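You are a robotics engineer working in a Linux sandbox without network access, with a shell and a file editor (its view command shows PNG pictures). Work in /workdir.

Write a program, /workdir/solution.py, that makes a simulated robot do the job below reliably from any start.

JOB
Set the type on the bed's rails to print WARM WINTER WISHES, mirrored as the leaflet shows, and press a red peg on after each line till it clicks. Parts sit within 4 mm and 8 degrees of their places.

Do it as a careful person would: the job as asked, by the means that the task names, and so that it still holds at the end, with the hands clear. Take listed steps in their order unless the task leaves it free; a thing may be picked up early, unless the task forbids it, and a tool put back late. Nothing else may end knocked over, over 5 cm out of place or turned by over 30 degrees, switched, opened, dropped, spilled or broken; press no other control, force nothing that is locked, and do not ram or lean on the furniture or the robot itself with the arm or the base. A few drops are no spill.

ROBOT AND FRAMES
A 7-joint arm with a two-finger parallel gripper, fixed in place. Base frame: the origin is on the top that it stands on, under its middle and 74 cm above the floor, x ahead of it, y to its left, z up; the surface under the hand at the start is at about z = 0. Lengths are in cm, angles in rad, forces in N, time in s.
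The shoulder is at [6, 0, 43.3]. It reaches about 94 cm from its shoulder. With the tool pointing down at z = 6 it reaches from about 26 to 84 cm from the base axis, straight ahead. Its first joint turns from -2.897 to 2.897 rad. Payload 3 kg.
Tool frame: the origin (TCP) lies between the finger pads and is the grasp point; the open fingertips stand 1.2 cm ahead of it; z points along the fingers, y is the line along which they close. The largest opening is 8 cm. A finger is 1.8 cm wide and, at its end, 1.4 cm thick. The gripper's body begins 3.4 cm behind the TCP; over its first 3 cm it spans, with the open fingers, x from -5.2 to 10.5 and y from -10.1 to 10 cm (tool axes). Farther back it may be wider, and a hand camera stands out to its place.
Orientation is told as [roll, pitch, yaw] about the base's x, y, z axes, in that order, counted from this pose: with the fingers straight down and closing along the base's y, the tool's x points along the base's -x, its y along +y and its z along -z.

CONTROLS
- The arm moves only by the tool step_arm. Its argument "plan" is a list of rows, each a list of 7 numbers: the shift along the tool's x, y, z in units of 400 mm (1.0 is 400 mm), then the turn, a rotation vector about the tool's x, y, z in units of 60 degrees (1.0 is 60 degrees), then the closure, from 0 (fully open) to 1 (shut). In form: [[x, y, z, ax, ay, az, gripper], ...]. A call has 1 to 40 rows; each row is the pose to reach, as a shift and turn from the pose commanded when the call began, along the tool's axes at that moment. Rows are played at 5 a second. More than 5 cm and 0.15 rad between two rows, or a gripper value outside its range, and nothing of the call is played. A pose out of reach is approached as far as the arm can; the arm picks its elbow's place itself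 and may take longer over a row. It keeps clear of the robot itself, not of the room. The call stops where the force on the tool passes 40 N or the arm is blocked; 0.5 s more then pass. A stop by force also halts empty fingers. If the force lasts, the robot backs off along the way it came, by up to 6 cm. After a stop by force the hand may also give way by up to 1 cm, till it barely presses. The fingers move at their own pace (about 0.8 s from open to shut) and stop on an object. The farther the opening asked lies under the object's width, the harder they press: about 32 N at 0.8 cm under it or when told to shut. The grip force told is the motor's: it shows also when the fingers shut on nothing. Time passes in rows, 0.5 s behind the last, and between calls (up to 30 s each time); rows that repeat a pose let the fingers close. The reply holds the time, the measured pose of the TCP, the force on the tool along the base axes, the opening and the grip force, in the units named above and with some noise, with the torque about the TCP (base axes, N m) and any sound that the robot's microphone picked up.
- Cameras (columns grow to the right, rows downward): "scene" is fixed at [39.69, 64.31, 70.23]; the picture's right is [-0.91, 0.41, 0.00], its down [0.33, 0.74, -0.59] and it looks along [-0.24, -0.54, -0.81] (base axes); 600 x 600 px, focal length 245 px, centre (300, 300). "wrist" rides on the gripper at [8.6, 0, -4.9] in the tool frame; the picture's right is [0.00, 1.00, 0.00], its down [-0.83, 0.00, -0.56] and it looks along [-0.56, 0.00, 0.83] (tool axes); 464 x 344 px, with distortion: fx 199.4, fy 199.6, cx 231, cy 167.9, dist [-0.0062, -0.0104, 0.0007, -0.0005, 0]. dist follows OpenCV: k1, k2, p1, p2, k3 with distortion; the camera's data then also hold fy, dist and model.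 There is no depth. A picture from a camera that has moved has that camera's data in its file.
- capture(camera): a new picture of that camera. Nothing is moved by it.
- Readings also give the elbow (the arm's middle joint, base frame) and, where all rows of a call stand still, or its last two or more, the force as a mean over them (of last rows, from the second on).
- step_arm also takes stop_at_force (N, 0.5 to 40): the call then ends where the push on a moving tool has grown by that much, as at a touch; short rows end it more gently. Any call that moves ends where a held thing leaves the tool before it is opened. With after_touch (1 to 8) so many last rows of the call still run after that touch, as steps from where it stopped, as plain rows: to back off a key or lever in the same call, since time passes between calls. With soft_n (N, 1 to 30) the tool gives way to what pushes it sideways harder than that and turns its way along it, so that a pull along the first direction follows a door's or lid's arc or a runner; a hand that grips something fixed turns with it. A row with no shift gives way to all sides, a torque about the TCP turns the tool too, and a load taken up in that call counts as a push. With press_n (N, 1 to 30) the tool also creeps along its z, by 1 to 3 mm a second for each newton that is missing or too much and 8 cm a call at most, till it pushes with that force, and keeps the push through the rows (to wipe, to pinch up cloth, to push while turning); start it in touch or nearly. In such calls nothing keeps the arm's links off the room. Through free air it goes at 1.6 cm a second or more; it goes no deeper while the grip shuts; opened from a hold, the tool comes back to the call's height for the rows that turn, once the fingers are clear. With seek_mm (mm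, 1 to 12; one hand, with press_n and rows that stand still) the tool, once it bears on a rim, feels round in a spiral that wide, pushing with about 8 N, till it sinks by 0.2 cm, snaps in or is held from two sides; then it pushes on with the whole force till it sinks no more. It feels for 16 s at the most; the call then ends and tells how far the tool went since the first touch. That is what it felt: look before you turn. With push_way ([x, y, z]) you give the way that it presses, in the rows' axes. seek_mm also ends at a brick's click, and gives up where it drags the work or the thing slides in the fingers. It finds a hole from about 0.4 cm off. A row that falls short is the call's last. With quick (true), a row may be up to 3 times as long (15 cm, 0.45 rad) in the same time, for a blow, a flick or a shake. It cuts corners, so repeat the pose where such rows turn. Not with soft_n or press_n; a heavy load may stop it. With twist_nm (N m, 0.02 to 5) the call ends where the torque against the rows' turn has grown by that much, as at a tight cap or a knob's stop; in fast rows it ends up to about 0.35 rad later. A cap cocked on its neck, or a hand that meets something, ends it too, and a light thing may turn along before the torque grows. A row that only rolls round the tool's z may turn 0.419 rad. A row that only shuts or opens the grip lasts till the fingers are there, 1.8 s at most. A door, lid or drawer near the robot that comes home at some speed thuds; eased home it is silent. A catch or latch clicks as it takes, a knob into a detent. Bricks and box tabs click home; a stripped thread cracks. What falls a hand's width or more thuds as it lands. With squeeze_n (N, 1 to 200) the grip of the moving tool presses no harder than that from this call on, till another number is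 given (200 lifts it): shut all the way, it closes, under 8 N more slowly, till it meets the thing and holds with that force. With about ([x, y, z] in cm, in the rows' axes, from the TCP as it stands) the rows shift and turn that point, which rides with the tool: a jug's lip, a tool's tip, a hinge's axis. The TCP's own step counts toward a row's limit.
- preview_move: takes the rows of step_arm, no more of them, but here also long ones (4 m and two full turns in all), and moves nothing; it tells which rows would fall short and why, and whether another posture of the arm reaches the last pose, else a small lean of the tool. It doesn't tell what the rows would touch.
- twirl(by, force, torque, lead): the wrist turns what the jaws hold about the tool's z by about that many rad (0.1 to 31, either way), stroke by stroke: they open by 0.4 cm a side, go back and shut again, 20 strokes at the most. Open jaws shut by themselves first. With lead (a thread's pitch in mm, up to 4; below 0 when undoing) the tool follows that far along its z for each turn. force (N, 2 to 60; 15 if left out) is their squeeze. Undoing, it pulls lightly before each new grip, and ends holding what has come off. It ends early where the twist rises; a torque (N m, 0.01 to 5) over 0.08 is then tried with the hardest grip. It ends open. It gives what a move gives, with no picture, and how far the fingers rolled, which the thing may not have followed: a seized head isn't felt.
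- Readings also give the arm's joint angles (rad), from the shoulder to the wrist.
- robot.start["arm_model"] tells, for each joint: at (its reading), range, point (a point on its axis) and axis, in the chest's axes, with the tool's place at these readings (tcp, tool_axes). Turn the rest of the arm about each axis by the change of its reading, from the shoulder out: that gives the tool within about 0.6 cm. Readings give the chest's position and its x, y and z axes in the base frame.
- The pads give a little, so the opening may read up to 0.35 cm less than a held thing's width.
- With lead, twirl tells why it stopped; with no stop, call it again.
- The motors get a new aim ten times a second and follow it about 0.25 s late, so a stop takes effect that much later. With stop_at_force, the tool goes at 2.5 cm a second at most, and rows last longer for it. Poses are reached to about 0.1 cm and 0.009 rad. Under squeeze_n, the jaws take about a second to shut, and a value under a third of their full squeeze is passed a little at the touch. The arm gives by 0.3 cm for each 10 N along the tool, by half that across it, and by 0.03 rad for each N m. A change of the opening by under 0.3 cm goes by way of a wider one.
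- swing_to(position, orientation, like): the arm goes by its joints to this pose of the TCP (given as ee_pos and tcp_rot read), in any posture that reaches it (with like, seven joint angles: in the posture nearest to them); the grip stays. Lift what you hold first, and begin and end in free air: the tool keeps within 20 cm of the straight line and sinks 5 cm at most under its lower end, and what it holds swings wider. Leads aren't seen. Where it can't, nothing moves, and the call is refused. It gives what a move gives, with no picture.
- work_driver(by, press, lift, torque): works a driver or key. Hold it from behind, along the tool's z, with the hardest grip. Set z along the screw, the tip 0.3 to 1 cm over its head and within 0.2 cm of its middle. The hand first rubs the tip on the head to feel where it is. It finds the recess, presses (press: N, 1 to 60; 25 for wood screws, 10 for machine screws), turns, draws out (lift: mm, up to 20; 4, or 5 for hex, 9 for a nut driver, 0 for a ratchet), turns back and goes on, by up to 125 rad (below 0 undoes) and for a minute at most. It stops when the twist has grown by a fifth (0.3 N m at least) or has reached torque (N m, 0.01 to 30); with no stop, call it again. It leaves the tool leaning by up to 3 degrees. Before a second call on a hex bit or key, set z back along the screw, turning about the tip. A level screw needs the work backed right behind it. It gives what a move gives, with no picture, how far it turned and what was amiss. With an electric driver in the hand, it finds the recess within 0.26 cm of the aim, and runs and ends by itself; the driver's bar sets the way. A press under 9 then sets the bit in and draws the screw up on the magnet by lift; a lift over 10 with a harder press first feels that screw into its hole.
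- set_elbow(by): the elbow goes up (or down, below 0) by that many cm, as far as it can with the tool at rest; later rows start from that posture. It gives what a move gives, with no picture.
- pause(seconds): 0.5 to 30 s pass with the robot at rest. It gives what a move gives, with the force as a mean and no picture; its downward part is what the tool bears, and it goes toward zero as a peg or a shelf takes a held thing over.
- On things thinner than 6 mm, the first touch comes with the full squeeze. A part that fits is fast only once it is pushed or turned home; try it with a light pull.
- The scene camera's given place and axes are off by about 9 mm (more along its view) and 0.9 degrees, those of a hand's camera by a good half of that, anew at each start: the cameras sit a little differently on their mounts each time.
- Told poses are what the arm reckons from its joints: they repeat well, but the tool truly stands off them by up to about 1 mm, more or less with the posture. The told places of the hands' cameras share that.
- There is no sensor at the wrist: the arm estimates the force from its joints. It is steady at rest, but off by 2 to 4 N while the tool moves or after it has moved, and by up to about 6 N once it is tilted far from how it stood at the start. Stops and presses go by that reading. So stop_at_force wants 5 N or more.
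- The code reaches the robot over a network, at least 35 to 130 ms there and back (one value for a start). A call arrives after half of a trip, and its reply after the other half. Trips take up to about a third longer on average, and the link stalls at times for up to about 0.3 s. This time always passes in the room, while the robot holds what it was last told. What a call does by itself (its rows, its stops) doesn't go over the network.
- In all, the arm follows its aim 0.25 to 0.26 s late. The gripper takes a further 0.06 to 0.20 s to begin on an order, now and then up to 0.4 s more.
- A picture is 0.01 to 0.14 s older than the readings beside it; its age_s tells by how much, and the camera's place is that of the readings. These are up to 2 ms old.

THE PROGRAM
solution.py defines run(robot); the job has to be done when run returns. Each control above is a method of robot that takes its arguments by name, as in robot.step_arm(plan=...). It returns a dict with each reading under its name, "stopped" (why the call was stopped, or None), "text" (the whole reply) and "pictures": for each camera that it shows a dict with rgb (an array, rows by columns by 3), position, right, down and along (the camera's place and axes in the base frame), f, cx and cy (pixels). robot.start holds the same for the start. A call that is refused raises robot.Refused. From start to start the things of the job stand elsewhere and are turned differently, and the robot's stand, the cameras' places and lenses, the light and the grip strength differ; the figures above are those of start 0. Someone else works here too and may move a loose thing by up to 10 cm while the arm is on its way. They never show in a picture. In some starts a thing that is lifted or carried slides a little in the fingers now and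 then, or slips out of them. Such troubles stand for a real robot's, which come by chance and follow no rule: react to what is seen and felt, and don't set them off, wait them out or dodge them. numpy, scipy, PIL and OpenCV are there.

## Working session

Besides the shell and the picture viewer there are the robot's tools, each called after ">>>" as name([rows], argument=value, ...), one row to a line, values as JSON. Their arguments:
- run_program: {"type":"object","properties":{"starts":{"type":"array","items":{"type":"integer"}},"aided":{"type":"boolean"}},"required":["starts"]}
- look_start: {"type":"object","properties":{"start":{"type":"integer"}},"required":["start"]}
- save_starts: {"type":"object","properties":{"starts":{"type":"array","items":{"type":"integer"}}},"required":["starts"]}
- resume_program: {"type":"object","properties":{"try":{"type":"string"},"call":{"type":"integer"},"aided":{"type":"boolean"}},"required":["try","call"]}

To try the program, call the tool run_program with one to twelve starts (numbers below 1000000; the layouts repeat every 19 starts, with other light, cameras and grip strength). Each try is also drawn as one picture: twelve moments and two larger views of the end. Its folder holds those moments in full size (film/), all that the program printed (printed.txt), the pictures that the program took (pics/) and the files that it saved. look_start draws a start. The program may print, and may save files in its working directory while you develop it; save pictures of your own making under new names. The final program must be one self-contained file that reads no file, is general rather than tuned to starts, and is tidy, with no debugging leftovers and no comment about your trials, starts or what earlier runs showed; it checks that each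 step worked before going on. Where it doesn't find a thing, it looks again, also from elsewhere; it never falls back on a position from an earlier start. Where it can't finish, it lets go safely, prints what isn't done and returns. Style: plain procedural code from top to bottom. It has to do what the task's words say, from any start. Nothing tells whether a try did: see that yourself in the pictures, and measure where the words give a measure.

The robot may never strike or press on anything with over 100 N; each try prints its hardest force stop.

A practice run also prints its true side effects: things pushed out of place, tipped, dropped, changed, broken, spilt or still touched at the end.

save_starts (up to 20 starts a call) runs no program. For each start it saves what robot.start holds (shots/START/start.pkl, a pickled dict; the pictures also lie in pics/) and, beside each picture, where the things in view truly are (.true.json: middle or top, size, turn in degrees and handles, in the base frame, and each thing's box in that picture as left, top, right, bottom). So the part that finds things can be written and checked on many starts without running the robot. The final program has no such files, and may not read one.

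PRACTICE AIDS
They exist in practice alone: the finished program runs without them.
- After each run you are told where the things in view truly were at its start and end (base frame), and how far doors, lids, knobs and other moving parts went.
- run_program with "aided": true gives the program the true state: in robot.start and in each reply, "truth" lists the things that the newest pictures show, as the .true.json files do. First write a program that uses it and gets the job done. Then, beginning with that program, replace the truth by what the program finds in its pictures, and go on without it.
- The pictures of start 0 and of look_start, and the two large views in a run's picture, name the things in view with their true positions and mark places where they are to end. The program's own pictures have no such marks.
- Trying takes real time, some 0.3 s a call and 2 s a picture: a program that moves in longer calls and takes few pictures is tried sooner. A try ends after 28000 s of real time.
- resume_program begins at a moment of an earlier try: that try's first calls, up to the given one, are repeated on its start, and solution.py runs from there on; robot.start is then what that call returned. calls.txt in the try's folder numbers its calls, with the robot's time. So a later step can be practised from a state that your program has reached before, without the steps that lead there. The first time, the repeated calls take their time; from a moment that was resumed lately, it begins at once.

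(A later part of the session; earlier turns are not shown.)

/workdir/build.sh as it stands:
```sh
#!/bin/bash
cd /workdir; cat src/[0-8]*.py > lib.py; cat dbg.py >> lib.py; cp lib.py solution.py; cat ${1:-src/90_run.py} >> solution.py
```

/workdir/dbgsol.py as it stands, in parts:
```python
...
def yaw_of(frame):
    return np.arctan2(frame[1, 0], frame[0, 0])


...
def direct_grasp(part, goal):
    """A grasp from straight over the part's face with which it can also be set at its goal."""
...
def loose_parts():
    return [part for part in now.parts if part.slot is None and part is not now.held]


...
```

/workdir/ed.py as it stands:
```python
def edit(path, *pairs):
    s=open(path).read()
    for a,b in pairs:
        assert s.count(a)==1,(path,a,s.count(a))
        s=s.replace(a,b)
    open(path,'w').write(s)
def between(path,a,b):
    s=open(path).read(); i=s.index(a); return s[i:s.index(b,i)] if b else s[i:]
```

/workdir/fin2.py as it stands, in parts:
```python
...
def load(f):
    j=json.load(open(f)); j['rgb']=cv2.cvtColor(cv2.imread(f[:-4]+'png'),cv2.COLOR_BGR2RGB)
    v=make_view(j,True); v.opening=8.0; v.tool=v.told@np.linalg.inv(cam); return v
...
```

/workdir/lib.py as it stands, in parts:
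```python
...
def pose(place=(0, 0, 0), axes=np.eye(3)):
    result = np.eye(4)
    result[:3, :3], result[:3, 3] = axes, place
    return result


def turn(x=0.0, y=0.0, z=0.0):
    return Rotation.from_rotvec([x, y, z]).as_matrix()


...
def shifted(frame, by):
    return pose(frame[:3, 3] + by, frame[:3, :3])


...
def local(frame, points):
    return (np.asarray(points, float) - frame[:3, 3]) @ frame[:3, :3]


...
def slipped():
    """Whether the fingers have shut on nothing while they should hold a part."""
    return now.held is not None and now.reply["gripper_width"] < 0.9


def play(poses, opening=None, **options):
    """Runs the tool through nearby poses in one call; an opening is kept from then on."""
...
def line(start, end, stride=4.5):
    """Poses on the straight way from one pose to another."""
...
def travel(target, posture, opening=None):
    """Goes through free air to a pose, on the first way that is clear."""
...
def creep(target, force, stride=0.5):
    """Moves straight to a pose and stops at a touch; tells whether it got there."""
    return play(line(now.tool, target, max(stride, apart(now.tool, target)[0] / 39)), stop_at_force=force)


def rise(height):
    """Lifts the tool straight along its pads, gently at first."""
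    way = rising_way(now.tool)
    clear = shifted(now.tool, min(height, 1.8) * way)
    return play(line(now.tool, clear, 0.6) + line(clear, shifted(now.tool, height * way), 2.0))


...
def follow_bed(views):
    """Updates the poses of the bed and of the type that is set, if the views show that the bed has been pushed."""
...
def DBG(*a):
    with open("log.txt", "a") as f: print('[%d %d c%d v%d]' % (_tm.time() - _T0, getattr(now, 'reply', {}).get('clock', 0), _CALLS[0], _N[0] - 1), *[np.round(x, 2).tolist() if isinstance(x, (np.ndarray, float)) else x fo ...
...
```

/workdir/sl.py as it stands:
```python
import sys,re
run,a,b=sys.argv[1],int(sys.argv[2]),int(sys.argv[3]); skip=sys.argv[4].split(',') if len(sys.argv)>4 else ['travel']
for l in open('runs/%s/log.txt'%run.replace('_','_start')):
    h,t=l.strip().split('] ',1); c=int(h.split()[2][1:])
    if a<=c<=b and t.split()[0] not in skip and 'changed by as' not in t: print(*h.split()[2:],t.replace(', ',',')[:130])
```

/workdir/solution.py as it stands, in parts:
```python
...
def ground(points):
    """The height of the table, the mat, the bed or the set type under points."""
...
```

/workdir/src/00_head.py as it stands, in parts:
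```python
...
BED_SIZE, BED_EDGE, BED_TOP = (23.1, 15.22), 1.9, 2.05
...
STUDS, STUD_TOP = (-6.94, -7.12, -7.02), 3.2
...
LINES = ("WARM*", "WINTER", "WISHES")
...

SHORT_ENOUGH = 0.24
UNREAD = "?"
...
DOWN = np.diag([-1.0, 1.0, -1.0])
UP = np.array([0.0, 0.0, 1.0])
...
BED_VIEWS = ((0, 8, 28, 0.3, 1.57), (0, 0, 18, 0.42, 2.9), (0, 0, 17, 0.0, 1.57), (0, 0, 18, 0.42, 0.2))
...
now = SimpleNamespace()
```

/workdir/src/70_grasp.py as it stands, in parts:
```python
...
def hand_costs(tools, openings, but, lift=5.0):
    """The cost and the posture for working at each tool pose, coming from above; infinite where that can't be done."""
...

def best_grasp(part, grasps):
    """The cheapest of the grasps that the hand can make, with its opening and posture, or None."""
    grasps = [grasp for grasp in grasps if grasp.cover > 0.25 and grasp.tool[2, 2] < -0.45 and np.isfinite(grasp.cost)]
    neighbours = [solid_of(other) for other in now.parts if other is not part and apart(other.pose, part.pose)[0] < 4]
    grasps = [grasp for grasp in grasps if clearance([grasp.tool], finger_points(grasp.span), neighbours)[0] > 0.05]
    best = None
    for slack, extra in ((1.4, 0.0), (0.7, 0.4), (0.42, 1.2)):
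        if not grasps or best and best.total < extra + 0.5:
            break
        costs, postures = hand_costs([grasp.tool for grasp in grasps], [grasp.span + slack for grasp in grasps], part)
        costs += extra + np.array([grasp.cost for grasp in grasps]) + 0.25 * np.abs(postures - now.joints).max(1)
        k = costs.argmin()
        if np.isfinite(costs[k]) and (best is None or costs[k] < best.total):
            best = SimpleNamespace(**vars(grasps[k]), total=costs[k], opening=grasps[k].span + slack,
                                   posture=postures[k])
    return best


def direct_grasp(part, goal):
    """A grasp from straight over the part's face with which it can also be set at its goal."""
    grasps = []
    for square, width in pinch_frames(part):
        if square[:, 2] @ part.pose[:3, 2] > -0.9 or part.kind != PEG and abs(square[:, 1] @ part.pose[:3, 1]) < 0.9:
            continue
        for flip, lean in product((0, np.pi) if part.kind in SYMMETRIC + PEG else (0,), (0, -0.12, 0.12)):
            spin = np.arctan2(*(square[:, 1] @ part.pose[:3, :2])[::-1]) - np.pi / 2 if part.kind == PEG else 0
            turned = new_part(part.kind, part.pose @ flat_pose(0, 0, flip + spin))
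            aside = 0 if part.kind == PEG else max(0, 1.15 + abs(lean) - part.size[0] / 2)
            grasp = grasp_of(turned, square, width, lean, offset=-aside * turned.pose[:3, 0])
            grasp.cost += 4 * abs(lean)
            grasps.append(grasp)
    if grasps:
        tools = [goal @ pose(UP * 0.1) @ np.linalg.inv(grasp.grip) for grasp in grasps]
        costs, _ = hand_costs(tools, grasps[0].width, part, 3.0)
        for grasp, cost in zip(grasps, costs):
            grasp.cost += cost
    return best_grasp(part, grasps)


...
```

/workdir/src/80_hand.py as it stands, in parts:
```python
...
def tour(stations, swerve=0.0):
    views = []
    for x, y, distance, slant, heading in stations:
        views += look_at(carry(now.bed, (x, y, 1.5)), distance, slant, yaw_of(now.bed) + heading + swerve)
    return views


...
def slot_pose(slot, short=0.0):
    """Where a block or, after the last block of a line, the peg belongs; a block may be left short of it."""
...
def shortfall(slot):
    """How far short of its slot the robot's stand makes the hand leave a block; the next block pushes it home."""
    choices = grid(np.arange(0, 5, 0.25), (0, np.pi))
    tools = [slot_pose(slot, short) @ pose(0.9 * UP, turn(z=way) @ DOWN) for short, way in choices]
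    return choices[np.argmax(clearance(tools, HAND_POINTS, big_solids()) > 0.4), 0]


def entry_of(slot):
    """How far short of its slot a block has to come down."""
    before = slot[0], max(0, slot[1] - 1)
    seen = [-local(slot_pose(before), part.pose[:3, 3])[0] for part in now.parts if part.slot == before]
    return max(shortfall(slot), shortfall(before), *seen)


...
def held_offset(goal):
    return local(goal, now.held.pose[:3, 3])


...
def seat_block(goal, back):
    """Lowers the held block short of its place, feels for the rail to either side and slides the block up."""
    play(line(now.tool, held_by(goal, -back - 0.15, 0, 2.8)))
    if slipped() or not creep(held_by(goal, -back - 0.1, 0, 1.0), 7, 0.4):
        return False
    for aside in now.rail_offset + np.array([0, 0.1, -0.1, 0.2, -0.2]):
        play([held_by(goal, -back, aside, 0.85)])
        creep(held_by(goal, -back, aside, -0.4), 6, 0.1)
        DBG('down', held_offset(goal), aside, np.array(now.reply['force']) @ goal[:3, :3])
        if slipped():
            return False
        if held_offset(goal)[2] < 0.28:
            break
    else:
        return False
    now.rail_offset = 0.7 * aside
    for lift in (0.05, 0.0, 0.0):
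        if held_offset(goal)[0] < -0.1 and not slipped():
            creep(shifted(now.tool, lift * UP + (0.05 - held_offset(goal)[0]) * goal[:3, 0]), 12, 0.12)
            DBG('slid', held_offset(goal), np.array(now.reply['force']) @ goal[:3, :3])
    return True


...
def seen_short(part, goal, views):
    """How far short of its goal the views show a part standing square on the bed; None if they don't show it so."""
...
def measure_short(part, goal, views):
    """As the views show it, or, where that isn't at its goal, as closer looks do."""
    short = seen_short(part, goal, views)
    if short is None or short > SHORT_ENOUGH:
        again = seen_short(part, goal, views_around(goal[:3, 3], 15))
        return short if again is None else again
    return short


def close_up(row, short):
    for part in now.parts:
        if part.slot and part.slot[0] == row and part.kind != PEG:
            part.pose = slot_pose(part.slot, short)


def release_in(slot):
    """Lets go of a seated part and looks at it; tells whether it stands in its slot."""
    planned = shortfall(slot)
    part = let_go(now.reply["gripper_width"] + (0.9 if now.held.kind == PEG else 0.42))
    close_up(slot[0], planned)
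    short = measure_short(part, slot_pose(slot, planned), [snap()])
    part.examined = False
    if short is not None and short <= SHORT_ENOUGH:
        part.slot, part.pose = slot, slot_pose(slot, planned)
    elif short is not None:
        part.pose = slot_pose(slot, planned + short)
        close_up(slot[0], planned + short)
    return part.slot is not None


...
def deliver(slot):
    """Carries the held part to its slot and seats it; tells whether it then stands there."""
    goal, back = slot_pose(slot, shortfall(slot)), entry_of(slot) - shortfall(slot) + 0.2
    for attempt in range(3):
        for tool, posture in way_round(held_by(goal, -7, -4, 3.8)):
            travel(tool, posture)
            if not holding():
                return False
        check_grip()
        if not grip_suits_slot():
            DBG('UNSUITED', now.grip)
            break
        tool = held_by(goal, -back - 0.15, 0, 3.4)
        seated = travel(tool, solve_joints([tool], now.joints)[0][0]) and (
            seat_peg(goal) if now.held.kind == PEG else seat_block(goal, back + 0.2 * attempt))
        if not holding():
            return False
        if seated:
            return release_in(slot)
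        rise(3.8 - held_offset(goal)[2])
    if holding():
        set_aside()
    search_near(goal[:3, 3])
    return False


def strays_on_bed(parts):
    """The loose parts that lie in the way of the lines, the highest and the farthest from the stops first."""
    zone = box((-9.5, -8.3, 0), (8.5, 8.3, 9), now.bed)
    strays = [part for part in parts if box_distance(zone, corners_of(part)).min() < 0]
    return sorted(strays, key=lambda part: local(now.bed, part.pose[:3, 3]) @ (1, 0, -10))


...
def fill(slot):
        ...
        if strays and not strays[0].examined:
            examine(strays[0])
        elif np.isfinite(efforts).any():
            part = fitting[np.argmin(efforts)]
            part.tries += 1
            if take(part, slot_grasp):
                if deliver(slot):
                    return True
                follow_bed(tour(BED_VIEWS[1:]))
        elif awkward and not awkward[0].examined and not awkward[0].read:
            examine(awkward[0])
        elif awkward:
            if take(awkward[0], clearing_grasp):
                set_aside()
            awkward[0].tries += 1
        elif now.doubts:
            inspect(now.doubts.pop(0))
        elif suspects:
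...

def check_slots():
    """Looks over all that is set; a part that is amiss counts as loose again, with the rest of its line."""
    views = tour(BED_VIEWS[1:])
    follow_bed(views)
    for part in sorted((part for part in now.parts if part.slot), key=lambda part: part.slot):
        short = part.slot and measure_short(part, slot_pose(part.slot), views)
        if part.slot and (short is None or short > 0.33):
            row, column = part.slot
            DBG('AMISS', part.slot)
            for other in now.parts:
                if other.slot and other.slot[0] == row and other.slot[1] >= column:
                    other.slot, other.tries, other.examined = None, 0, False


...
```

```bash
cd /workdir && python3 - <<'E'
from ed import *
edit('src/00_head.py',('SHORT_ENOUGH = 0.24','SHORT_ENOUGH, ROOM_FOR_PEG = 0.33, 0.17'))
edit('src/70_grasp.py',
('''def best_grasp(part, grasps):''','''def best_grasp(part, grasps, least_slack=0.4):'''),
('''    for slack, extra in ((1.4, 0.0), (0.7, 0.4), (0.42, 1.2)):
        if not grasps or best and''','''    for slack, extra in ((1.4, 0.0), (0.7, 0.4), (0.42, 1.2), (0.24, 1.7)):
        if not grasps or slack < least_slack or best and'''),
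('''            grasp.cost += cost
    return best_grasp(part, grasps)''','''            grasp.cost += cost
    return best_grasp(part, grasps, 0.2 if abs(part.pose[2, 3] - BED_TOP - part.size[2] / 2) < 0.1 else 0.4)'''))
edit('src/80_hand.py',
('''    for lift in (0.05, 0.0, 0.0):
        if held_offset(goal)[0] < -0.1 and not slipped():
            creep(shifted(now.tool, lift * UP + (0.05 - held_offset(goal)[0]) * goal[:3, 0]), 12, 0.12)
            DBG('slid', held_offset(goal), np.array(now.reply['force']) @ goal[:3, :3])
''','''    creep(shifted(now.tool, 0.05 * UP + (0.05 - held_offset(goal)[0]) * goal[:3, 0]), 9, 0.12)
    DBG('slid', held_offset(goal), np.array(now.reply['force']) @ goal[:3, :3])
'''),
('''    if short is not None and short <= SHORT_ENOUGH:
        part.slot, part.pose = slot, slot_pose(slot, planned)
    elif short is not None:
        part.pose = slot_pose(slot, planned + short)
        close_up(slot[0], planned + short)
    return part.slot is not None
''','''    if short is None:
        return False
    part.pose = slot_pose(slot, planned + short)
    if short > SHORT_ENOUGH:
        close_up(slot[0], planned + short)
        return False
    part.slot = slot
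    return True
'''),
('''entry_of(slot) - shortfall(slot) + 0.2''','''entry_of(slot) - shortfall(slot) + 0.3'''),
('''                follow_bed(tour(BED_VIEWS[1:]))
''','''                look_over_bed()
'''),
('''def strays_on_bed(parts):''','''def look_over_bed():
    views = tour(BED_VIEWS[1:])
    follow_bed(views)
    return views


def strays_on_bed(parts):'''),
('''def check_slots():
    """Looks over all that is set; a part that is amiss counts as loose again, with the rest of its line."""
    views = tour(BED_VIEWS[1:])
    follow_bed(views)
''','''def push_home(row, views):
    """Pushes a line that leaves its peg no room toward its stop with the shut fingers; tells whether it did."""
    close_up(row, 0)
    last = next(part for part in now.parts if part.slot == (row, len(LINES[row]) - 1))
    goal = slot_pose(last.slot)
    short = seen_short(last, goal, views)
    DBG('end', row, short)
    if short is None or short < ROOM_FOR_PEG:
        return False
    behind = (-last.size[0] / 2 - short - 1.3, 0, STUD_TOP + 1.45 - goal[2, 3])
    tools = [goal @ pose(behind, turn(z=way) @ DOWN) for way in (0, np.pi)]
    costs, postures = hand_costs(tools, 0.0, last)
    tool, posture = tools[costs.argmin()], postures[costs.argmin()]
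    if not (np.isfinite(costs).any() and travel(shifted(tool, 5 * UP), posture, 0.0)):
        return False
    if creep(tool, 7):
        creep(shifted(tool, (short + 0.55) * goal[:3, 0]), 7, 0.08)
        DBG('pushed', local(tool, now.tool[:3, 3]), np.array(now.reply['force']) @ goal[:3, :3])
        play([tool])
    rise(5.0)
    return True


def check_slots():
    """Looks over all that is set; a part that is amiss counts as loose again, with the rest of its line."""
    views = look_over_bed()
    if any([push_home(row, views) for row in range(len(LINES))]):
        views = look_over_bed()
'''),
('''short is None or short > 0.33''','''short is None or short > SHORT_ENOUGH'''))
E
grep -n "forget(" src/*.py; sed -n '/^def rescan/,/^def views_around/p' src/80_hand.py | head -16; python3 final.py
```

```text
src/80_hand.py:9:def forget(part):
src/80_hand.py:21:    forget(part)
src/80_hand.py:30:    forget(part)
src/80_hand.py:67:                forget(part)
src/80_hand.py:136:        forget(part)
src/80_hand.py:330:    forget(part)
def rescan(views, middle, reach, thorough=False):
    """Brings the list of loose parts near a point up to date; gives the places that stay unexplained."""
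    covered = []
    for part in list(now.parts):
        near = [view for view in nearest_views(part.pose[:3, 3], views) if sees(view, corners_of(part), 32).all()]
        if near and np.all(np.abs(local(now.bed, part.pose[:3, 3]) - local(now.bed, middle))[:2] < reach):
            seen = judged(copy_at(part, part.pose), near)
            if part.slot and seen.worth < 0.6:
                covered.append(part.pose[:3, 3] + BLOCK_HEIGHT * UP)
            elif not confirms(seen, part):
                forget(part)
    doubts = find_parts(views, middle, reach, covered, thorough)
    DBG('scan', ''.join(sorted(part.kind for part in loose_parts())), len(now.parts), [local(now.bed, d)[:2].round().tolist() for d in doubts])
    return doubts


unused top ['run']
2125 lines; 0 over 120; max 120
```

```bash
cd /workdir && python3 - <<'E'
from ed import *
edit('src/70_grasp.py',
('''    return best_grasp(part, grasps, 0.2 if abs(part.pose[2, 3] - BED_TOP - part.size[2] / 2) < 0.1 else 0.4)''',
'''    between_lines = ground(part.pose[:3, 3]) == BED_TOP
    return best_grasp(part, grasps, 0.2 if between_lines else 0.4)'''))
E
cat src/90_run.py > exp11.py && cat >> exp11.py <<'E'


_survey, _check, _n = survey, check_slots, [0]
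def survey():
    found = _survey()
    now.bed = now.bed @ pose((-0.3, 0, 0))
    return found
def check_slots():
    _check()
    _n[0] += 1
    if _n[0] == 1:
        DBG('FORCED AMISS')
        for other in now.parts:
            if other.slot and other.slot[0] == 1 and other.slot[1] >= 3:
                other.slot, other.tries, other.examined = None, 0, False
E
./build.sh exp11.py; python3 -c "import ast;ast.parse(open('solution.py').read())"
```

```text
(no output)
```

>>> run_program(starts=[740,742,744,749])

```text
start 740: the program ran to its end; ended at 1178 s after 744 calls; force stops 0; side effects: none; picture: runs/044_start740/film.png
truly, at the start (base frame, cm): letter w block middle [69.7, 23.2, 2.1], turned 96.0 degrees; letter a block middle [66.9, 42.4, 2.1], turned -180.0 degrees; letter r block middle [76.5, 37.0, 1.2], turned 123.0 degrees; letter m block middle [25.5, 2.7, 2.1], turned 51.0 degrees; snowflake block middle [37.9, 27.0, 1.2], turned 28.0 degrees; letter w block middle [23.1, -5.0, 2.1], turned -52.0 degrees; letter i block middle [20.6, -12.5, 1.2], turned 131.0 degrees; letter n block middle [64.9, 13.4, 2.1], turned -23.0 degrees; letter t block middle [80.3, 23.4, 1.2], turned -84.0 degrees; letter e block middle [40.7, -11.5, 2.1], turned -59.0 degrees; letter r block middle [53.0, 48.7, 1.2], turned 124.0 degrees; letter w block middle [28.6, -13.7, 2.1], turned -169.0 degrees; letter i block middle [62.0, 39.8, 2.1], turned -15.0 degrees; letter s block middle [57.6, 0.5, 1.1], turned 150.0 degrees; letter h block middle [45.7, -7.5, 2.1], turned -72.0 degrees; letter e block middle [57.6, 41.4, 2.1], turned 157.0 degrees
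truly, at the end (base frame, cm): letter w block middle [44.2, 9.7, 3.2], turned -135.0 degrees; letter a block middle [46.0, 11.6, 3.2], turned -135.0 degrees; letter r block middle [48.2, 20.6, 3.2], turned -135.0 degrees; letter m block middle [49.1, 14.7, 3.2], turned -135.0 degrees; snowflake block middle [50.9, 16.5, 3.2], turned -135.0 degrees; letter w block middle [37.3, 16.5, 3.2], turned -135.0 degrees; letter i block middle [38.9, 18.0, 3.2], turned -135.0 degrees; letter n block middle [43.4, 15.7, 3.2], turned 45.0 degrees; letter t block middle [40.5, 32.5, 1.2], turned -120.0 degrees; letter e block middle [42.9, 22.1, 3.2], turned -135.0 degrees; letter r block middle [47.6, 13.1, 3.2], turned -135.0 degrees; letter w block middle [40.7, 13.0, 3.2], turned -135.0 degrees; letter i block middle [42.2, 14.5, 3.2], turned 45.0 degrees; letter s block middle [44.4, 23.6, 3.2], turned -135.0 degrees; letter h block middle [41.6, 20.7, 3.2], turned -135.0 degrees; letter e block middle [46.8, 19.2, 3.2], turned -135.0 degrees
Not done: line 2, place 4 (T).
Not done: line 2, place 5 (E).
Not done: line 2, place 6 (R).
Not done: line 1, place 6 (red peg).
Not done: line 2, place 7 (red peg).
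Not done: line 3, place 7 (red peg).

start 742: the program ran to its end; ended at 950 s after 631 calls; force stops 0; side effects: none; picture: runs/044_start742/film.png
truly, at the start (base frame, cm): letter w block middle [70.0, -31.9, 1.5], turned 14.0 degrees; letter a block middle [67.2, -39.4, 2.1], turned -64.0 degrees; letter r block middle [37.1, -6.6, 1.2], turned 68.0 degrees; letter m block middle [12.1, -41.7, 2.1], turned -61.0 degrees; snowflake block middle [44.2, -35.6, 2.1], turned 176.0 degrees; letter w block middle [-2.4, -30.8, 1.6], turned 105.0 degrees; letter i block middle [0.6, -22.1, 2.1], turned 2.0 degrees; letter n block middle [64.8, -13.7, 1.2], turned 94.0 degrees; letter t block middle [44.8, -3.0, 1.2], turned -30.0 degrees; letter e block middle [6.2, -37.9, 2.1], turned -137.0 degrees; letter r block middle [68.2, -17.9, 1.8], turned 114.0 degrees; letter w block middle [-3.6, -36.9, 1.2], turned 161.0 degrees; letter i block middle [32.4, -35.8, 2.1], turned -178.0 degrees; letter s block middle [19.4, -22.3, 2.1], turned -13.0 degrees; letter h block middle [6.2, -23.9, 2.1], turned -155.0 degrees; letter e block middle [60.8, -43.4, 1.8], turned 4.0 degrees
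truly, at the end (base frame, cm): letter w block middle [28.1, -19.7, 3.2], turned 180.0 degrees; letter a block middle [30.7, -29.4, 3.2], turned 180.0 degrees; letter r block middle [32.9, -29.4, 3.2], turned 180.0 degrees; letter m block middle [35.1, -29.4, 3.2], turned 180.0 degrees; snowflake block middle [37.7, -29.4, 3.2], turned 0.0 degrees; letter w block middle [28.0, -24.5, 3.2], turned 180.0 degrees; letter i block middle [30.2, -19.8, 3.2], turned 180.0 degrees; letter n block middle [31.8, -24.6, 3.2], turned 180.0 degrees; letter t block middle [34.0, -24.5, 3.2], turned 180.0 degrees; letter e block middle [36.1, -24.6, 3.2], turned 180.0 degrees; letter r block middle [38.1, -24.6, 3.2], turned 180.0 degrees; letter w block middle [28.1, -29.3, 3.2], turned 180.0 degrees; letter i block middle [30.1, -24.6, 3.2], turned 0.0 degrees; letter s block middle [31.9, -19.8, 3.2], turned 180.0 degrees; letter h block middle [34.0, -19.7, 3.2], turned 180.0 degrees; letter e block middle [36.0, -19.7, 3.2], turned 180.0 degrees

start 744: the program ran to its end; ended at 1046 s after 714 calls; force stops 0; side effects: none; picture: runs/044_start744/film.png
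truly, at the start (base frame, cm): letter w block middle [13.0, 57.3, 1.2], turned 180.0 degrees; letter a block middle [10.5, 50.1, 1.2], turned 84.0 degrees; letter r block middle [40.1, 65.1, 2.1], turned -162.0 degrees; letter m block middle [23.3, 13.0, 2.1], turned -115.0 degrees; snowflake block middle [45.1, 15.4, 1.4], turned -158.0 degrees; letter w block middle [40.3, 39.2, 2.1], turned 94.0 degrees; letter i block middle [44.2, 9.3, 1.7], turned 72.0 degrees; letter n block middle [36.1, 44.4, 2.1], turned 11.0 degrees; letter t block middle [24.8, 74.0, 1.6], turned 179.0 degrees; letter e block middle [33.3, 5.0, 2.1], turned 106.0 degrees; letter r block middle [18.9, 61.1, 2.1], turned -77.0 degrees; letter w block middle [41.6, 21.3, 2.1], turned 144.0 degrees; letter i block middle [38.1, 75.6, 1.2], turned -99.0 degrees; letter s block middle [9.4, 28.3, 1.2], turned 85.0 degrees; letter h block middle [26.4, -0.1, 1.2], turned -39.0 degrees; letter e block middle [29.3, 75.6, 1.2], turned 177.0 degrees
truly, at the end (base frame, cm): letter w block middle [29.3, 33.1, 3.2], turned -90.0 degrees; letter a block middle [29.3, 35.8, 3.2], turned -90.0 degrees; letter r block middle [24.4, 43.2, 3.2], turned -90.0 degrees; letter m block middle [29.3, 40.1, 3.2], turned -90.0 degrees; snowflake block middle [29.3, 42.7, 3.2], turned -90.0 degrees; letter w block middle [24.4, 33.0, 3.2], turned -90.0 degrees; letter i block middle [24.5, 35.1, 3.2], turned -90.0 degrees; letter n block middle [24.5, 36.8, 3.2], turned 90.0 degrees; letter t block middle [24.4, 39.0, 3.2], turned -90.0 degrees; letter e block middle [24.4, 41.2, 3.2], turned -90.0 degrees; letter r block middle [29.3, 37.9, 3.2], turned -90.0 degrees; letter w block middle [19.6, 33.0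, 3.2], turned -90.0 degrees; letter i block middle [19.6, 35.2, 3.2], turned 90.0 degrees; letter s block middle [19.6, 43.0, 3.2], turned -90.0 degrees; letter h block middle [19.6, 39.0, 3.2], turned -90.0 degrees; letter e block middle [19.6, 41.0, 3.2], turned -90.0 degrees
A part slipped out of the fingers; looking for it.
The fingers missed a part; looking at it again.

start 749: the program ran to its end; ended at 1098 s after 689 calls; force stops 0; side effects: none; picture: runs/044_start749/film.png
truly, at the start (base frame, cm): letter w block middle [28.2, 71.5, 2.1], turned 151.0 degrees; letter a block middle [24.7, 65.4, 2.1], turned -11.0 degrees; letter r block middle [39.5, 76.0, 2.1], turned -54.0 degrees; letter m block middle [43.5, 21.6, 1.8], turned 81.0 degrees; snowflake block middle [36.9, 7.6, 1.6], turned 24.0 degrees; letter w block middle [41.7, 12.1, 2.1], turned 171.0 degrees; letter i block middle [27.6, 23.5, 2.1], turned 124.0 degrees; letter n block middle [17.2, 81.1, 1.2], turned -177.0 degrees; letter t block middle [13.0, 73.1, 1.2], turned 52.0 degrees; letter e block middle [37.6, 18.1, 2.1], turned 62.0 degrees; letter r block middle [45.6, 57.6, 1.1], turned -4.0 degrees; letter w block middle [41.5, 44.7, 2.1], turned -6.0 degrees; letter i block middle [42.6, 66.6, 2.1], turned -66.0 degrees; letter s block middle [27.5, 14.2, 2.1], turned -107.0 degrees; letter h block middle [18.9, 58.6, 2.1], turned -88.0 degrees; letter e block middle [1.6, 47.3, 1.2], turned -13.0 degrees
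truly, at the end (base frame, cm): letter w block middle [19.6, 38.1, 3.2], turned -90.0 degrees; letter a block middle [29.3, 40.8, 3.2], turned -90.0 degrees; letter r block middle [29.3, 42.9, 3.2], turned -90.0 degrees; letter m block middle [29.3, 45.1, 3.2], turned -90.0 degrees; snowflake block middle [29.3, 47.7, 3.2], turned 90.0 degrees; letter w block middle [29.3, 38.1, 3.2], turned -90.0 degrees; letter i block middle [24.4, 40.1, 3.2], turned 90.0 degrees; letter n block middle [24.5, 41.8, 3.2], turned 90.0 degrees; letter t block middle [24.5, 44.0, 3.2], turned -90.0 degrees; letter e block middle [10.5, 45.4, 1.2], turned -60.0 degrees; letter r block middle [10.3, 53.5, 1.2], turned -90.0 degrees; letter w block middle [24.4, 38.0, 3.2], turned -90.0 degrees; letter i block middle [19.7, 40.2, 3.2], turned -90.0 degrees; letter s block middle [19.7, 48.0, 3.2], turned -90.0 degrees; letter h block middle [19.7, 44.0, 3.2], turned -90.0 degrees; letter e block middle [19.7, 46.0, 3.2], turned -90.0 degrees
Not done: line 2, place 4 (T).
Not done: line 2, place 5 (E).
Not done: line 2, place 6 (R).
Not done: line 1, place 6 (red peg).
Not done: line 2, place 7 (red peg).
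Not done: line 3, place 7 (red peg).
```

```bash
cd /workdir && ./build.sh; cp solution.py dbgsol.py; python3 final.py; r=$(ls runs | tail -1 | cut -c1-3); for d in runs/${r}_*; do echo == $d; grep -h "\] bed\|LOW\|\] end\|pushed\|FORCED\|LOST\|AMISS\|MISSED\|UNSUITED" $d/log.txt | cut -c1-110; grep STOP $d/log.txt | grep -v "changed by as\|it sank" | cut -c1-150; sed -n '/FORCED/,$p' $d/log.txt | grep "shut\|\] down" | head -12 | cut -c1-100;  done
```

```text
unused top ['run']
2126 lines; 0 over 120; max 120
== runs/044_start740
[1081 766 c513 v116] bed [0.29, 0.0] -0.19 213 0.48
[1081 766 c513 v116] end 0 0.28
[1091 777 c517 v116] pushed [0.84, -0.03, -0.04] [-2.4, -0.72, -0.6]
[1094 779 c519 v116] end 1 0.27
[1104 791 c523 v116] pushed [-0.78, 0.06, -0.02] [1.55, 0.43, -1.4]
[1105 793 c525 v116] end 2 0.38
[1114 800 c528 v116] pushed [-0.92, -0.06, -0.03] [0.06, 1.63, -1.6]
[1130 817 c538 v119] bed [-0.0, -0.03] 0.17 203 0.45
[1130 817 c538 v119] FORCED AMISS
[1330 954 c598 v140] bed [0.01, -0.04] 0.2 203 0.41
[1403 1009 c643 v152] bed [0.02, -0.03] 0.27 204 0.41
[1470 1063 c686 v164] bed [0.0, -0.04] 0.2 203 0.38
[1565 1136 c735 v179] bed [-0.01, -0.03] -0.03 202 0.45
[1270 914 c561 v129] shut 2.92 3.0 2.23 0.29 [-2.6, -0.5, 1.8]
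[1338 964 c604 v141] shut 2.92 3.0 0.45 0.21 [-0.5, -1.4, -1.5]
[1413 1021 c649 v153] shut 2.92 3.0 0.36 0.26 [0.4, 0.1, -0.3]
[1480 1074 c692 v165] shut 2.92 3.0 0.36 0.17 [-1.7, 0.7, 2.1]
== runs/044_start742
[939 662 c441 v87] bed [0.37, 0.0] 0.05 147 0.33
[939 662 c441 v87] end 0 0.4
[949 674 c445 v87] pushed [0.92, 0.02, -0.05] [-0.0, -0.1, -1.9]
[951 677 c447 v87] end 1 0.15
[951 677 c447 v87] end 2 0.22
[963 689 c451 v87] pushed [-0.77, 0.07, -0.01] [-1.8, -0.7, 1.8]
[980 709 c462 v90] bed [-0.11, 0.0] -0.29 140 0.43
[980 709 c462 v90] FORCED AMISS
[1144 841 c566 v119] bed [0.04, -0.03] 0.21 157 0.48
[1144 841 c566 v119] end 0 0
[1144 841 c566 v119] end 1 0
[1144 841 c566 v119] end 2 0
[1292 946 c629 v131] bed [0.1, 0.03] 0.14 122 0.37
[1292 946 c629 v131] end 0 0
[1292 946 c629 v131] end 1 0
[1292 946 c629 v131] end 2 0
[997 722 c473 v94] shut 2.93 3.0 2.04 0.26 [0.0, 2.2, 0.0]
[1028 747 c493 v101] shut 2.93 3.0 2.19 0.56 [0.8, -0.3, 2.6]
[1062 777 c514 v108] shut 2.93 3.0 2.13 0.99 [0.9, -0.6, 1.2]
[1076 786 c522 v109] down [-0.3, -0.14, 0.02] -0.1 [1.5, 0.81, 0.6]
[1088 797 c531 v111] shut 2.93 3.0 0.26 0.23 [0.6, -0.2, 0.8]
[1101 807 c539 v112] down [-0.25, -0.06, 0.03] -0.07 [-0.7, 0.1, 0.2]
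[1113 818 c548 v114] shut 2.93 3.0 0.17 0.21 [-1.2, -0.5, -1.3]
[1127 828 c556 v115] down [-0.36, -0.08, -0.0] -0.05 [-1.0, -0.0, 1.0]
[1157 852 c571 v120] shut 2.09 2.16 0.01 0.33 [1.0, -2.4, 0.2]
[1177 864 c580 v121] down [0.03, -0.04, 1.17] [0.8, 0.3, 1.3]
[1201 879 c589 v123] shut 2.13 2.16 0.03 0.11 [-0.9, 0.7, -0.2]
[1227 896 c599 v124] down [-0.04, -0.06, 1.09] [1.0, -0.1, 2.0]
== runs/044_start744
[405 254 c168 v44] LOST W [10.93, 1.26, 8.66]
[423 270 c180 v49] bed [0.34, -0.01] 0.01 248 0.38
[1092 775 c525 v122] bed [-0.05, -0.03] -0.02 194 0.38
[1092 775 c525 v122] end 0 0.42
[1103 787 c529 v122] pushed [0.92, -0.04, 0.01] [-3.5, -0.7, 0.4]
[1105 789 c531 v122] end 1 0.11
[1105 789 c531 v122] end 2 0
[1114 797 c537 v125] bed [-0.02, -0.03] -0.01 171 0.26
[1114 797 c537 v125] FORCED AMISS
[1128 809 c547 v129] MISSED R
[1301 946 c652 v158] bed [-0.02, -0.02] -0.03 188 0.28
[1301 946 c652 v158] end 0 0
[1301 946 c652 v158] end 1 0
[1301 946 c652 v158] end 2 0
[1437 1042 c712 v170] bed [-0.01, -0.05] 0.13 168 0.23
[1437 1042 c712 v170] end 0 0
[1437 1042 c712 v170] end 1 0.0
[1437 1042 c712 v170] end 2 0
[405 251 c168 v44] STOP step_arm stopped in row 12: the held thing left the tool; the commanded pose is | HEARD None
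[1146 825 c559 v133] shut 2.9 3.0 2.09 0.26 [2.3, 1.0, 2.7]
[1178 852 c579 v140] shut 2.9 3.0 2.12 0.16 [0.9, 0.8, 0.3]
[1212 878 c599 v147] shut 2.9 3.0 2.18 0.0 [0.7, 1.7, -0.6]
[1226 888 c607 v148] down [-0.26, -0.02, 0.05] 0.0 [-1.3, -0.1, 0.6]
[1240 897 c616 v150] shut 2.9 3.0 0.21 0.46 [-0.9, 1.7, 0.9]
[1253 908 c624 v151] down [-0.34, 0.02, -0.09] 0.0 [-0.6, 0.4, 0.9]
[1267 918 c633 v153] shut 2.9 3.0 0.15 0.26 [-0.2, 0.6, 0.6]
[1281 929 c641 v154] down [-0.36, 0.04, -0.01] 0.0 [-1.3, 0.5, -0.4]
[1313 956 c657 v159] shut 2.08 2.16 0.12 0.42 [0.1, 1.4, -0.2]
[1336 968 c666 v160] down [-0.02, 0.06, 1.12] [-0.7, -0.5, 1.0]
[1357 982 c675 v162] shut 2.11 2.16 0.08 0.11 [-0.8, 1.5, 0.3]
[1381 998 c684 v163] down [-0.03, 0.01, -0.02] [-1.2, -0.4, 1.0]
== runs/044_start749
[1013 740 c495 v118] bed [0.32, 0.01] 0.05 212 0.41
[1013 740 c495 v118] end 0 0.27
[1025 751 c499 v118] pushed [0.74, -0.02, -0.04] [-4.5, 0.41, 0.3]
[1028 754 c501 v118] end 1 0.19
[1036 760 c504 v118] pushed [0.71, -0.01, -0.05] [-3.5, -0.39, 1.5]
[1040 763 c506 v118] end 2 0.38
[1054 774 c510 v118] pushed [-0.87, -0.05, 0.01] [-2.4, -0.1, 0.8]
[1071 791 c520 v121] bed [-0.02, -0.02] -0.05 195 0.47
[1071 791 c520 v121] FORCED AMISS
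[1100 814 c531 v125] shut 2.91 3.0 2.59 0.31 [0.3, 1.1, 0.3]
[1131 839 c551 v132] shut 2.91 3.0 2.64 0.86 [-0.9, 0.6, 0.8]
```

```bash
cd /workdir && export OMP_NUM_THREADS=1 OPENBLAS_NUM_THREADS=1; python3 sl.py 044_740 538 600 | cut -c1-120 | grep -v CHECK | head -24; python3 sl.py 044_749 556 580 | grep -v CHECK | head -8; python3 sl.py 044_744 538 550| head; cat > t67.py <<'E'
import pickle, sys, glob, numpy as np
import dbgsol as S
from dbgsol import *
S.DBG=lambda *a: None
for run,lo,hi in (('044_start740',539,560),('044_start749',560,575),('044_start742',463,500)):
  for f in sorted(glob.glob(f'runs/{run}/state_*.pkl'),key=lambda f:int(f.split('_')[-1][:-4])):
    c=int(f.split('_')[-1][:-4])
    if lo<=c<=hi:
        vars(now).update(pickle.load(open(f,'rb')))
        for p in strays_on_bed(loose_parts()):
            g=direct_grasp(p,p.pose)
            print(run,c,p.kind,p.tries,np.round(local(now.bed,p.pose[:3,3]),2),round(np.degrees(yaw_of(np.linalg.inv(now.bed)@p.pose)),1),g and (round(g.total,2),round(g.opening,2)))
E
python3 t67.py
```

```text
c538 v119 bed [-0.0,-0.03] 0.17 203 0.45
c538 v119 placed W 0.88 0.95 [-0.08,0.08,0.0] [0.23,-0.1,0.71] 0.0
c538 v119 placed A 0.86 0.94 [-0.09,-0.03,0.0] [0.17,-0.08,-0.54] 0.0
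c538 v119 placed R 0.79 0.96 [-0.05,-0.04,0.0] [0.03,0.08,-0.45] 0.0
c538 v119 placed M 0.76 0.95 [0.07,-0.03,-0.0] [0.15,0.03,-0.79] 0.0
c538 v119 placed * 1.04 0.97 [0.11,-0.03,-0.0] [0.36,-0.01,-0.15] 0.0
c538 v119 placed W 1.02 0.96 [0.04,0.09,0.0] [0.01,0.01,-0.0] 0.0
c538 v119 placed I 0.8 0.95 [0.05,-0.02,-0.0] [0.1,-0.04,0.79] 0.0
c538 v119 placed N 0.85 0.96 [0.0,-0.0,-0.0] [-0.01,-0.03,-0.19] 0.0
c538 v119 placed T 1.02 0.96 [0.04,-0.02,-0.0] [-0.01,-0.0,0.09] 0.0
c538 v119 placed E 1.0 0.95 [0.06,-0.02,-0.0] [-0.01,0.02,0.32] 0.0
c538 v119 placed R 1.07 0.95 [0.07,-0.02,-0.0] [0.31,0.12,0.07] 0.0
c538 v119 placed W 1.02 0.96 [-0.03,0.04,0.0] [0.08,0.11,0.17] 0.0
c538 v119 placed I 0.86 0.97 [-0.0,0.06,-0.0] [-0.01,-0.02,-0.56] 0.0
c538 v119 placed S 0.79 0.96 [-0.04,0.02,0.0] [-0.33,-0.04,-1.12] 0.0
c538 v119 placed H 0.83 0.95 [0.03,0.01,-0.0] [-0.1,-0.04,-0.53] 0.0
c538 v119 placed E 1.0 0.95 [0.08,-0.01,-0.0] [-0.0,0.02,0.4] 0.0
c538 v119 placed S 0.9 0.95 [0.11,-0.05,-0.0] [0.03,0.01,0.09] 0.0
c538 v119 FORCED AMISS
c544 v122 again R R 2.12 0.81 0.97 [0.05,-0.15,-0.0] tilt 0.23
c550 v125 again E E 1.93 0.66 0.93 [-0.04,-0.14,-0.0] tilt 0.06
c556 v128 again T T 2.35 0.79 0.96 [-0.07,-0.1,-0.0] tilt 0.06
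c558 v129 again T T 2.35 0.84 0.96 [-0.0,0.01,0.0] tilt 0.1
c561 v129 shut 2.92 3.0 2.23 0.29 [-2.6,-0.5,1.8]
c560 v135 again E E 1.93 0.81 0.94 [0.01,-0.04,-0.07] tilt 0.21
c568 v138 again T T 2.35 0.88 0.96 [0.11,-0.09,-0.01] tilt 0.63
c574 v141 scan ERTooo 20 []
c543 v128 again R R 2.12 0.99 0.97 [0.04,0.1,-0.01] tilt 0.17
c543 v128 CHECK ('fill',(1,3),'T')
c545 v129 again R R 2.12 0.99 0.97 [0.0,-0.0,-0.0] tilt 0.18
c547 v129 MISSED R
c548 v129 CHECK ('fill',(1,3),'T')
044_start740 544 R 8 [-4.69  0.14  3.2 ] 0.3 None
044_start740 544 E 0 [-2.72  0.    3.2 ] 0.0 None
044_start740 544 T 0 [-0.57 -0.    3.2 ] 0.0 (np.float64(1.88), np.float64(3.24))
044_start740 550 R 8 [-4.69  0.14  3.2 ] 0.3 None
044_start740 550 E 8 [-2.6   0.07  3.2 ] -0.4 None
044_start740 550 T 0 [-0.57 -0.    3.2 ] 0.0 (np.float64(2.54), np.float64(3.24))
044_start740 556 R 8 [-4.69  0.14  3.2 ] 0.3 None
044_start740 556 E 8 [-2.6   0.07  3.2 ] -0.4 None
044_start740 556 T 0 [-0.46  0.02  3.2 ] 0.3 (np.float64(2.22), np.float64(3.24))
044_start749 560 T 0 [-0.57 -0.    3.2 ] 0.0 (np.float64(2.04), np.float64(3.24))
044_start749 568 T 8 [-0.49  0.11  3.19] 0.6 None
044_start749 574 T 8 [-0.49  0.11  3.19] 0.6 None
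044_start742 468 R 0 [-4.83 -0.01  3.2 ] -0.5 (np.float64(1.98), np.float64(3.24))
044_start742 468 E 0 [-2.72  0.    3.2 ] 0.0 None
044_start742 468 T 0 [-0.57  0.    3.2 ] 0.0 (np.float64(1.94), np.float64(3.24))
044_start742 482 E 0 [-2.72  0.    3.2 ] 0.0 (np.float64(1.92), np.float64(3.24))
044_start742 482 T 0 [-0.57  0.    3.2 ] 0.0 (np.float64(1.93), np.float64(3.24))
044_start742 488 E 0 [-2.86 -0.04  3.2 ] 1.0 (np.float64(2.18), np.float64(3.24))
044_start742 488 T 0 [-0.57  0.    3.2 ] 0.0 (np.float64(1.98), np.float64(3.24))
```

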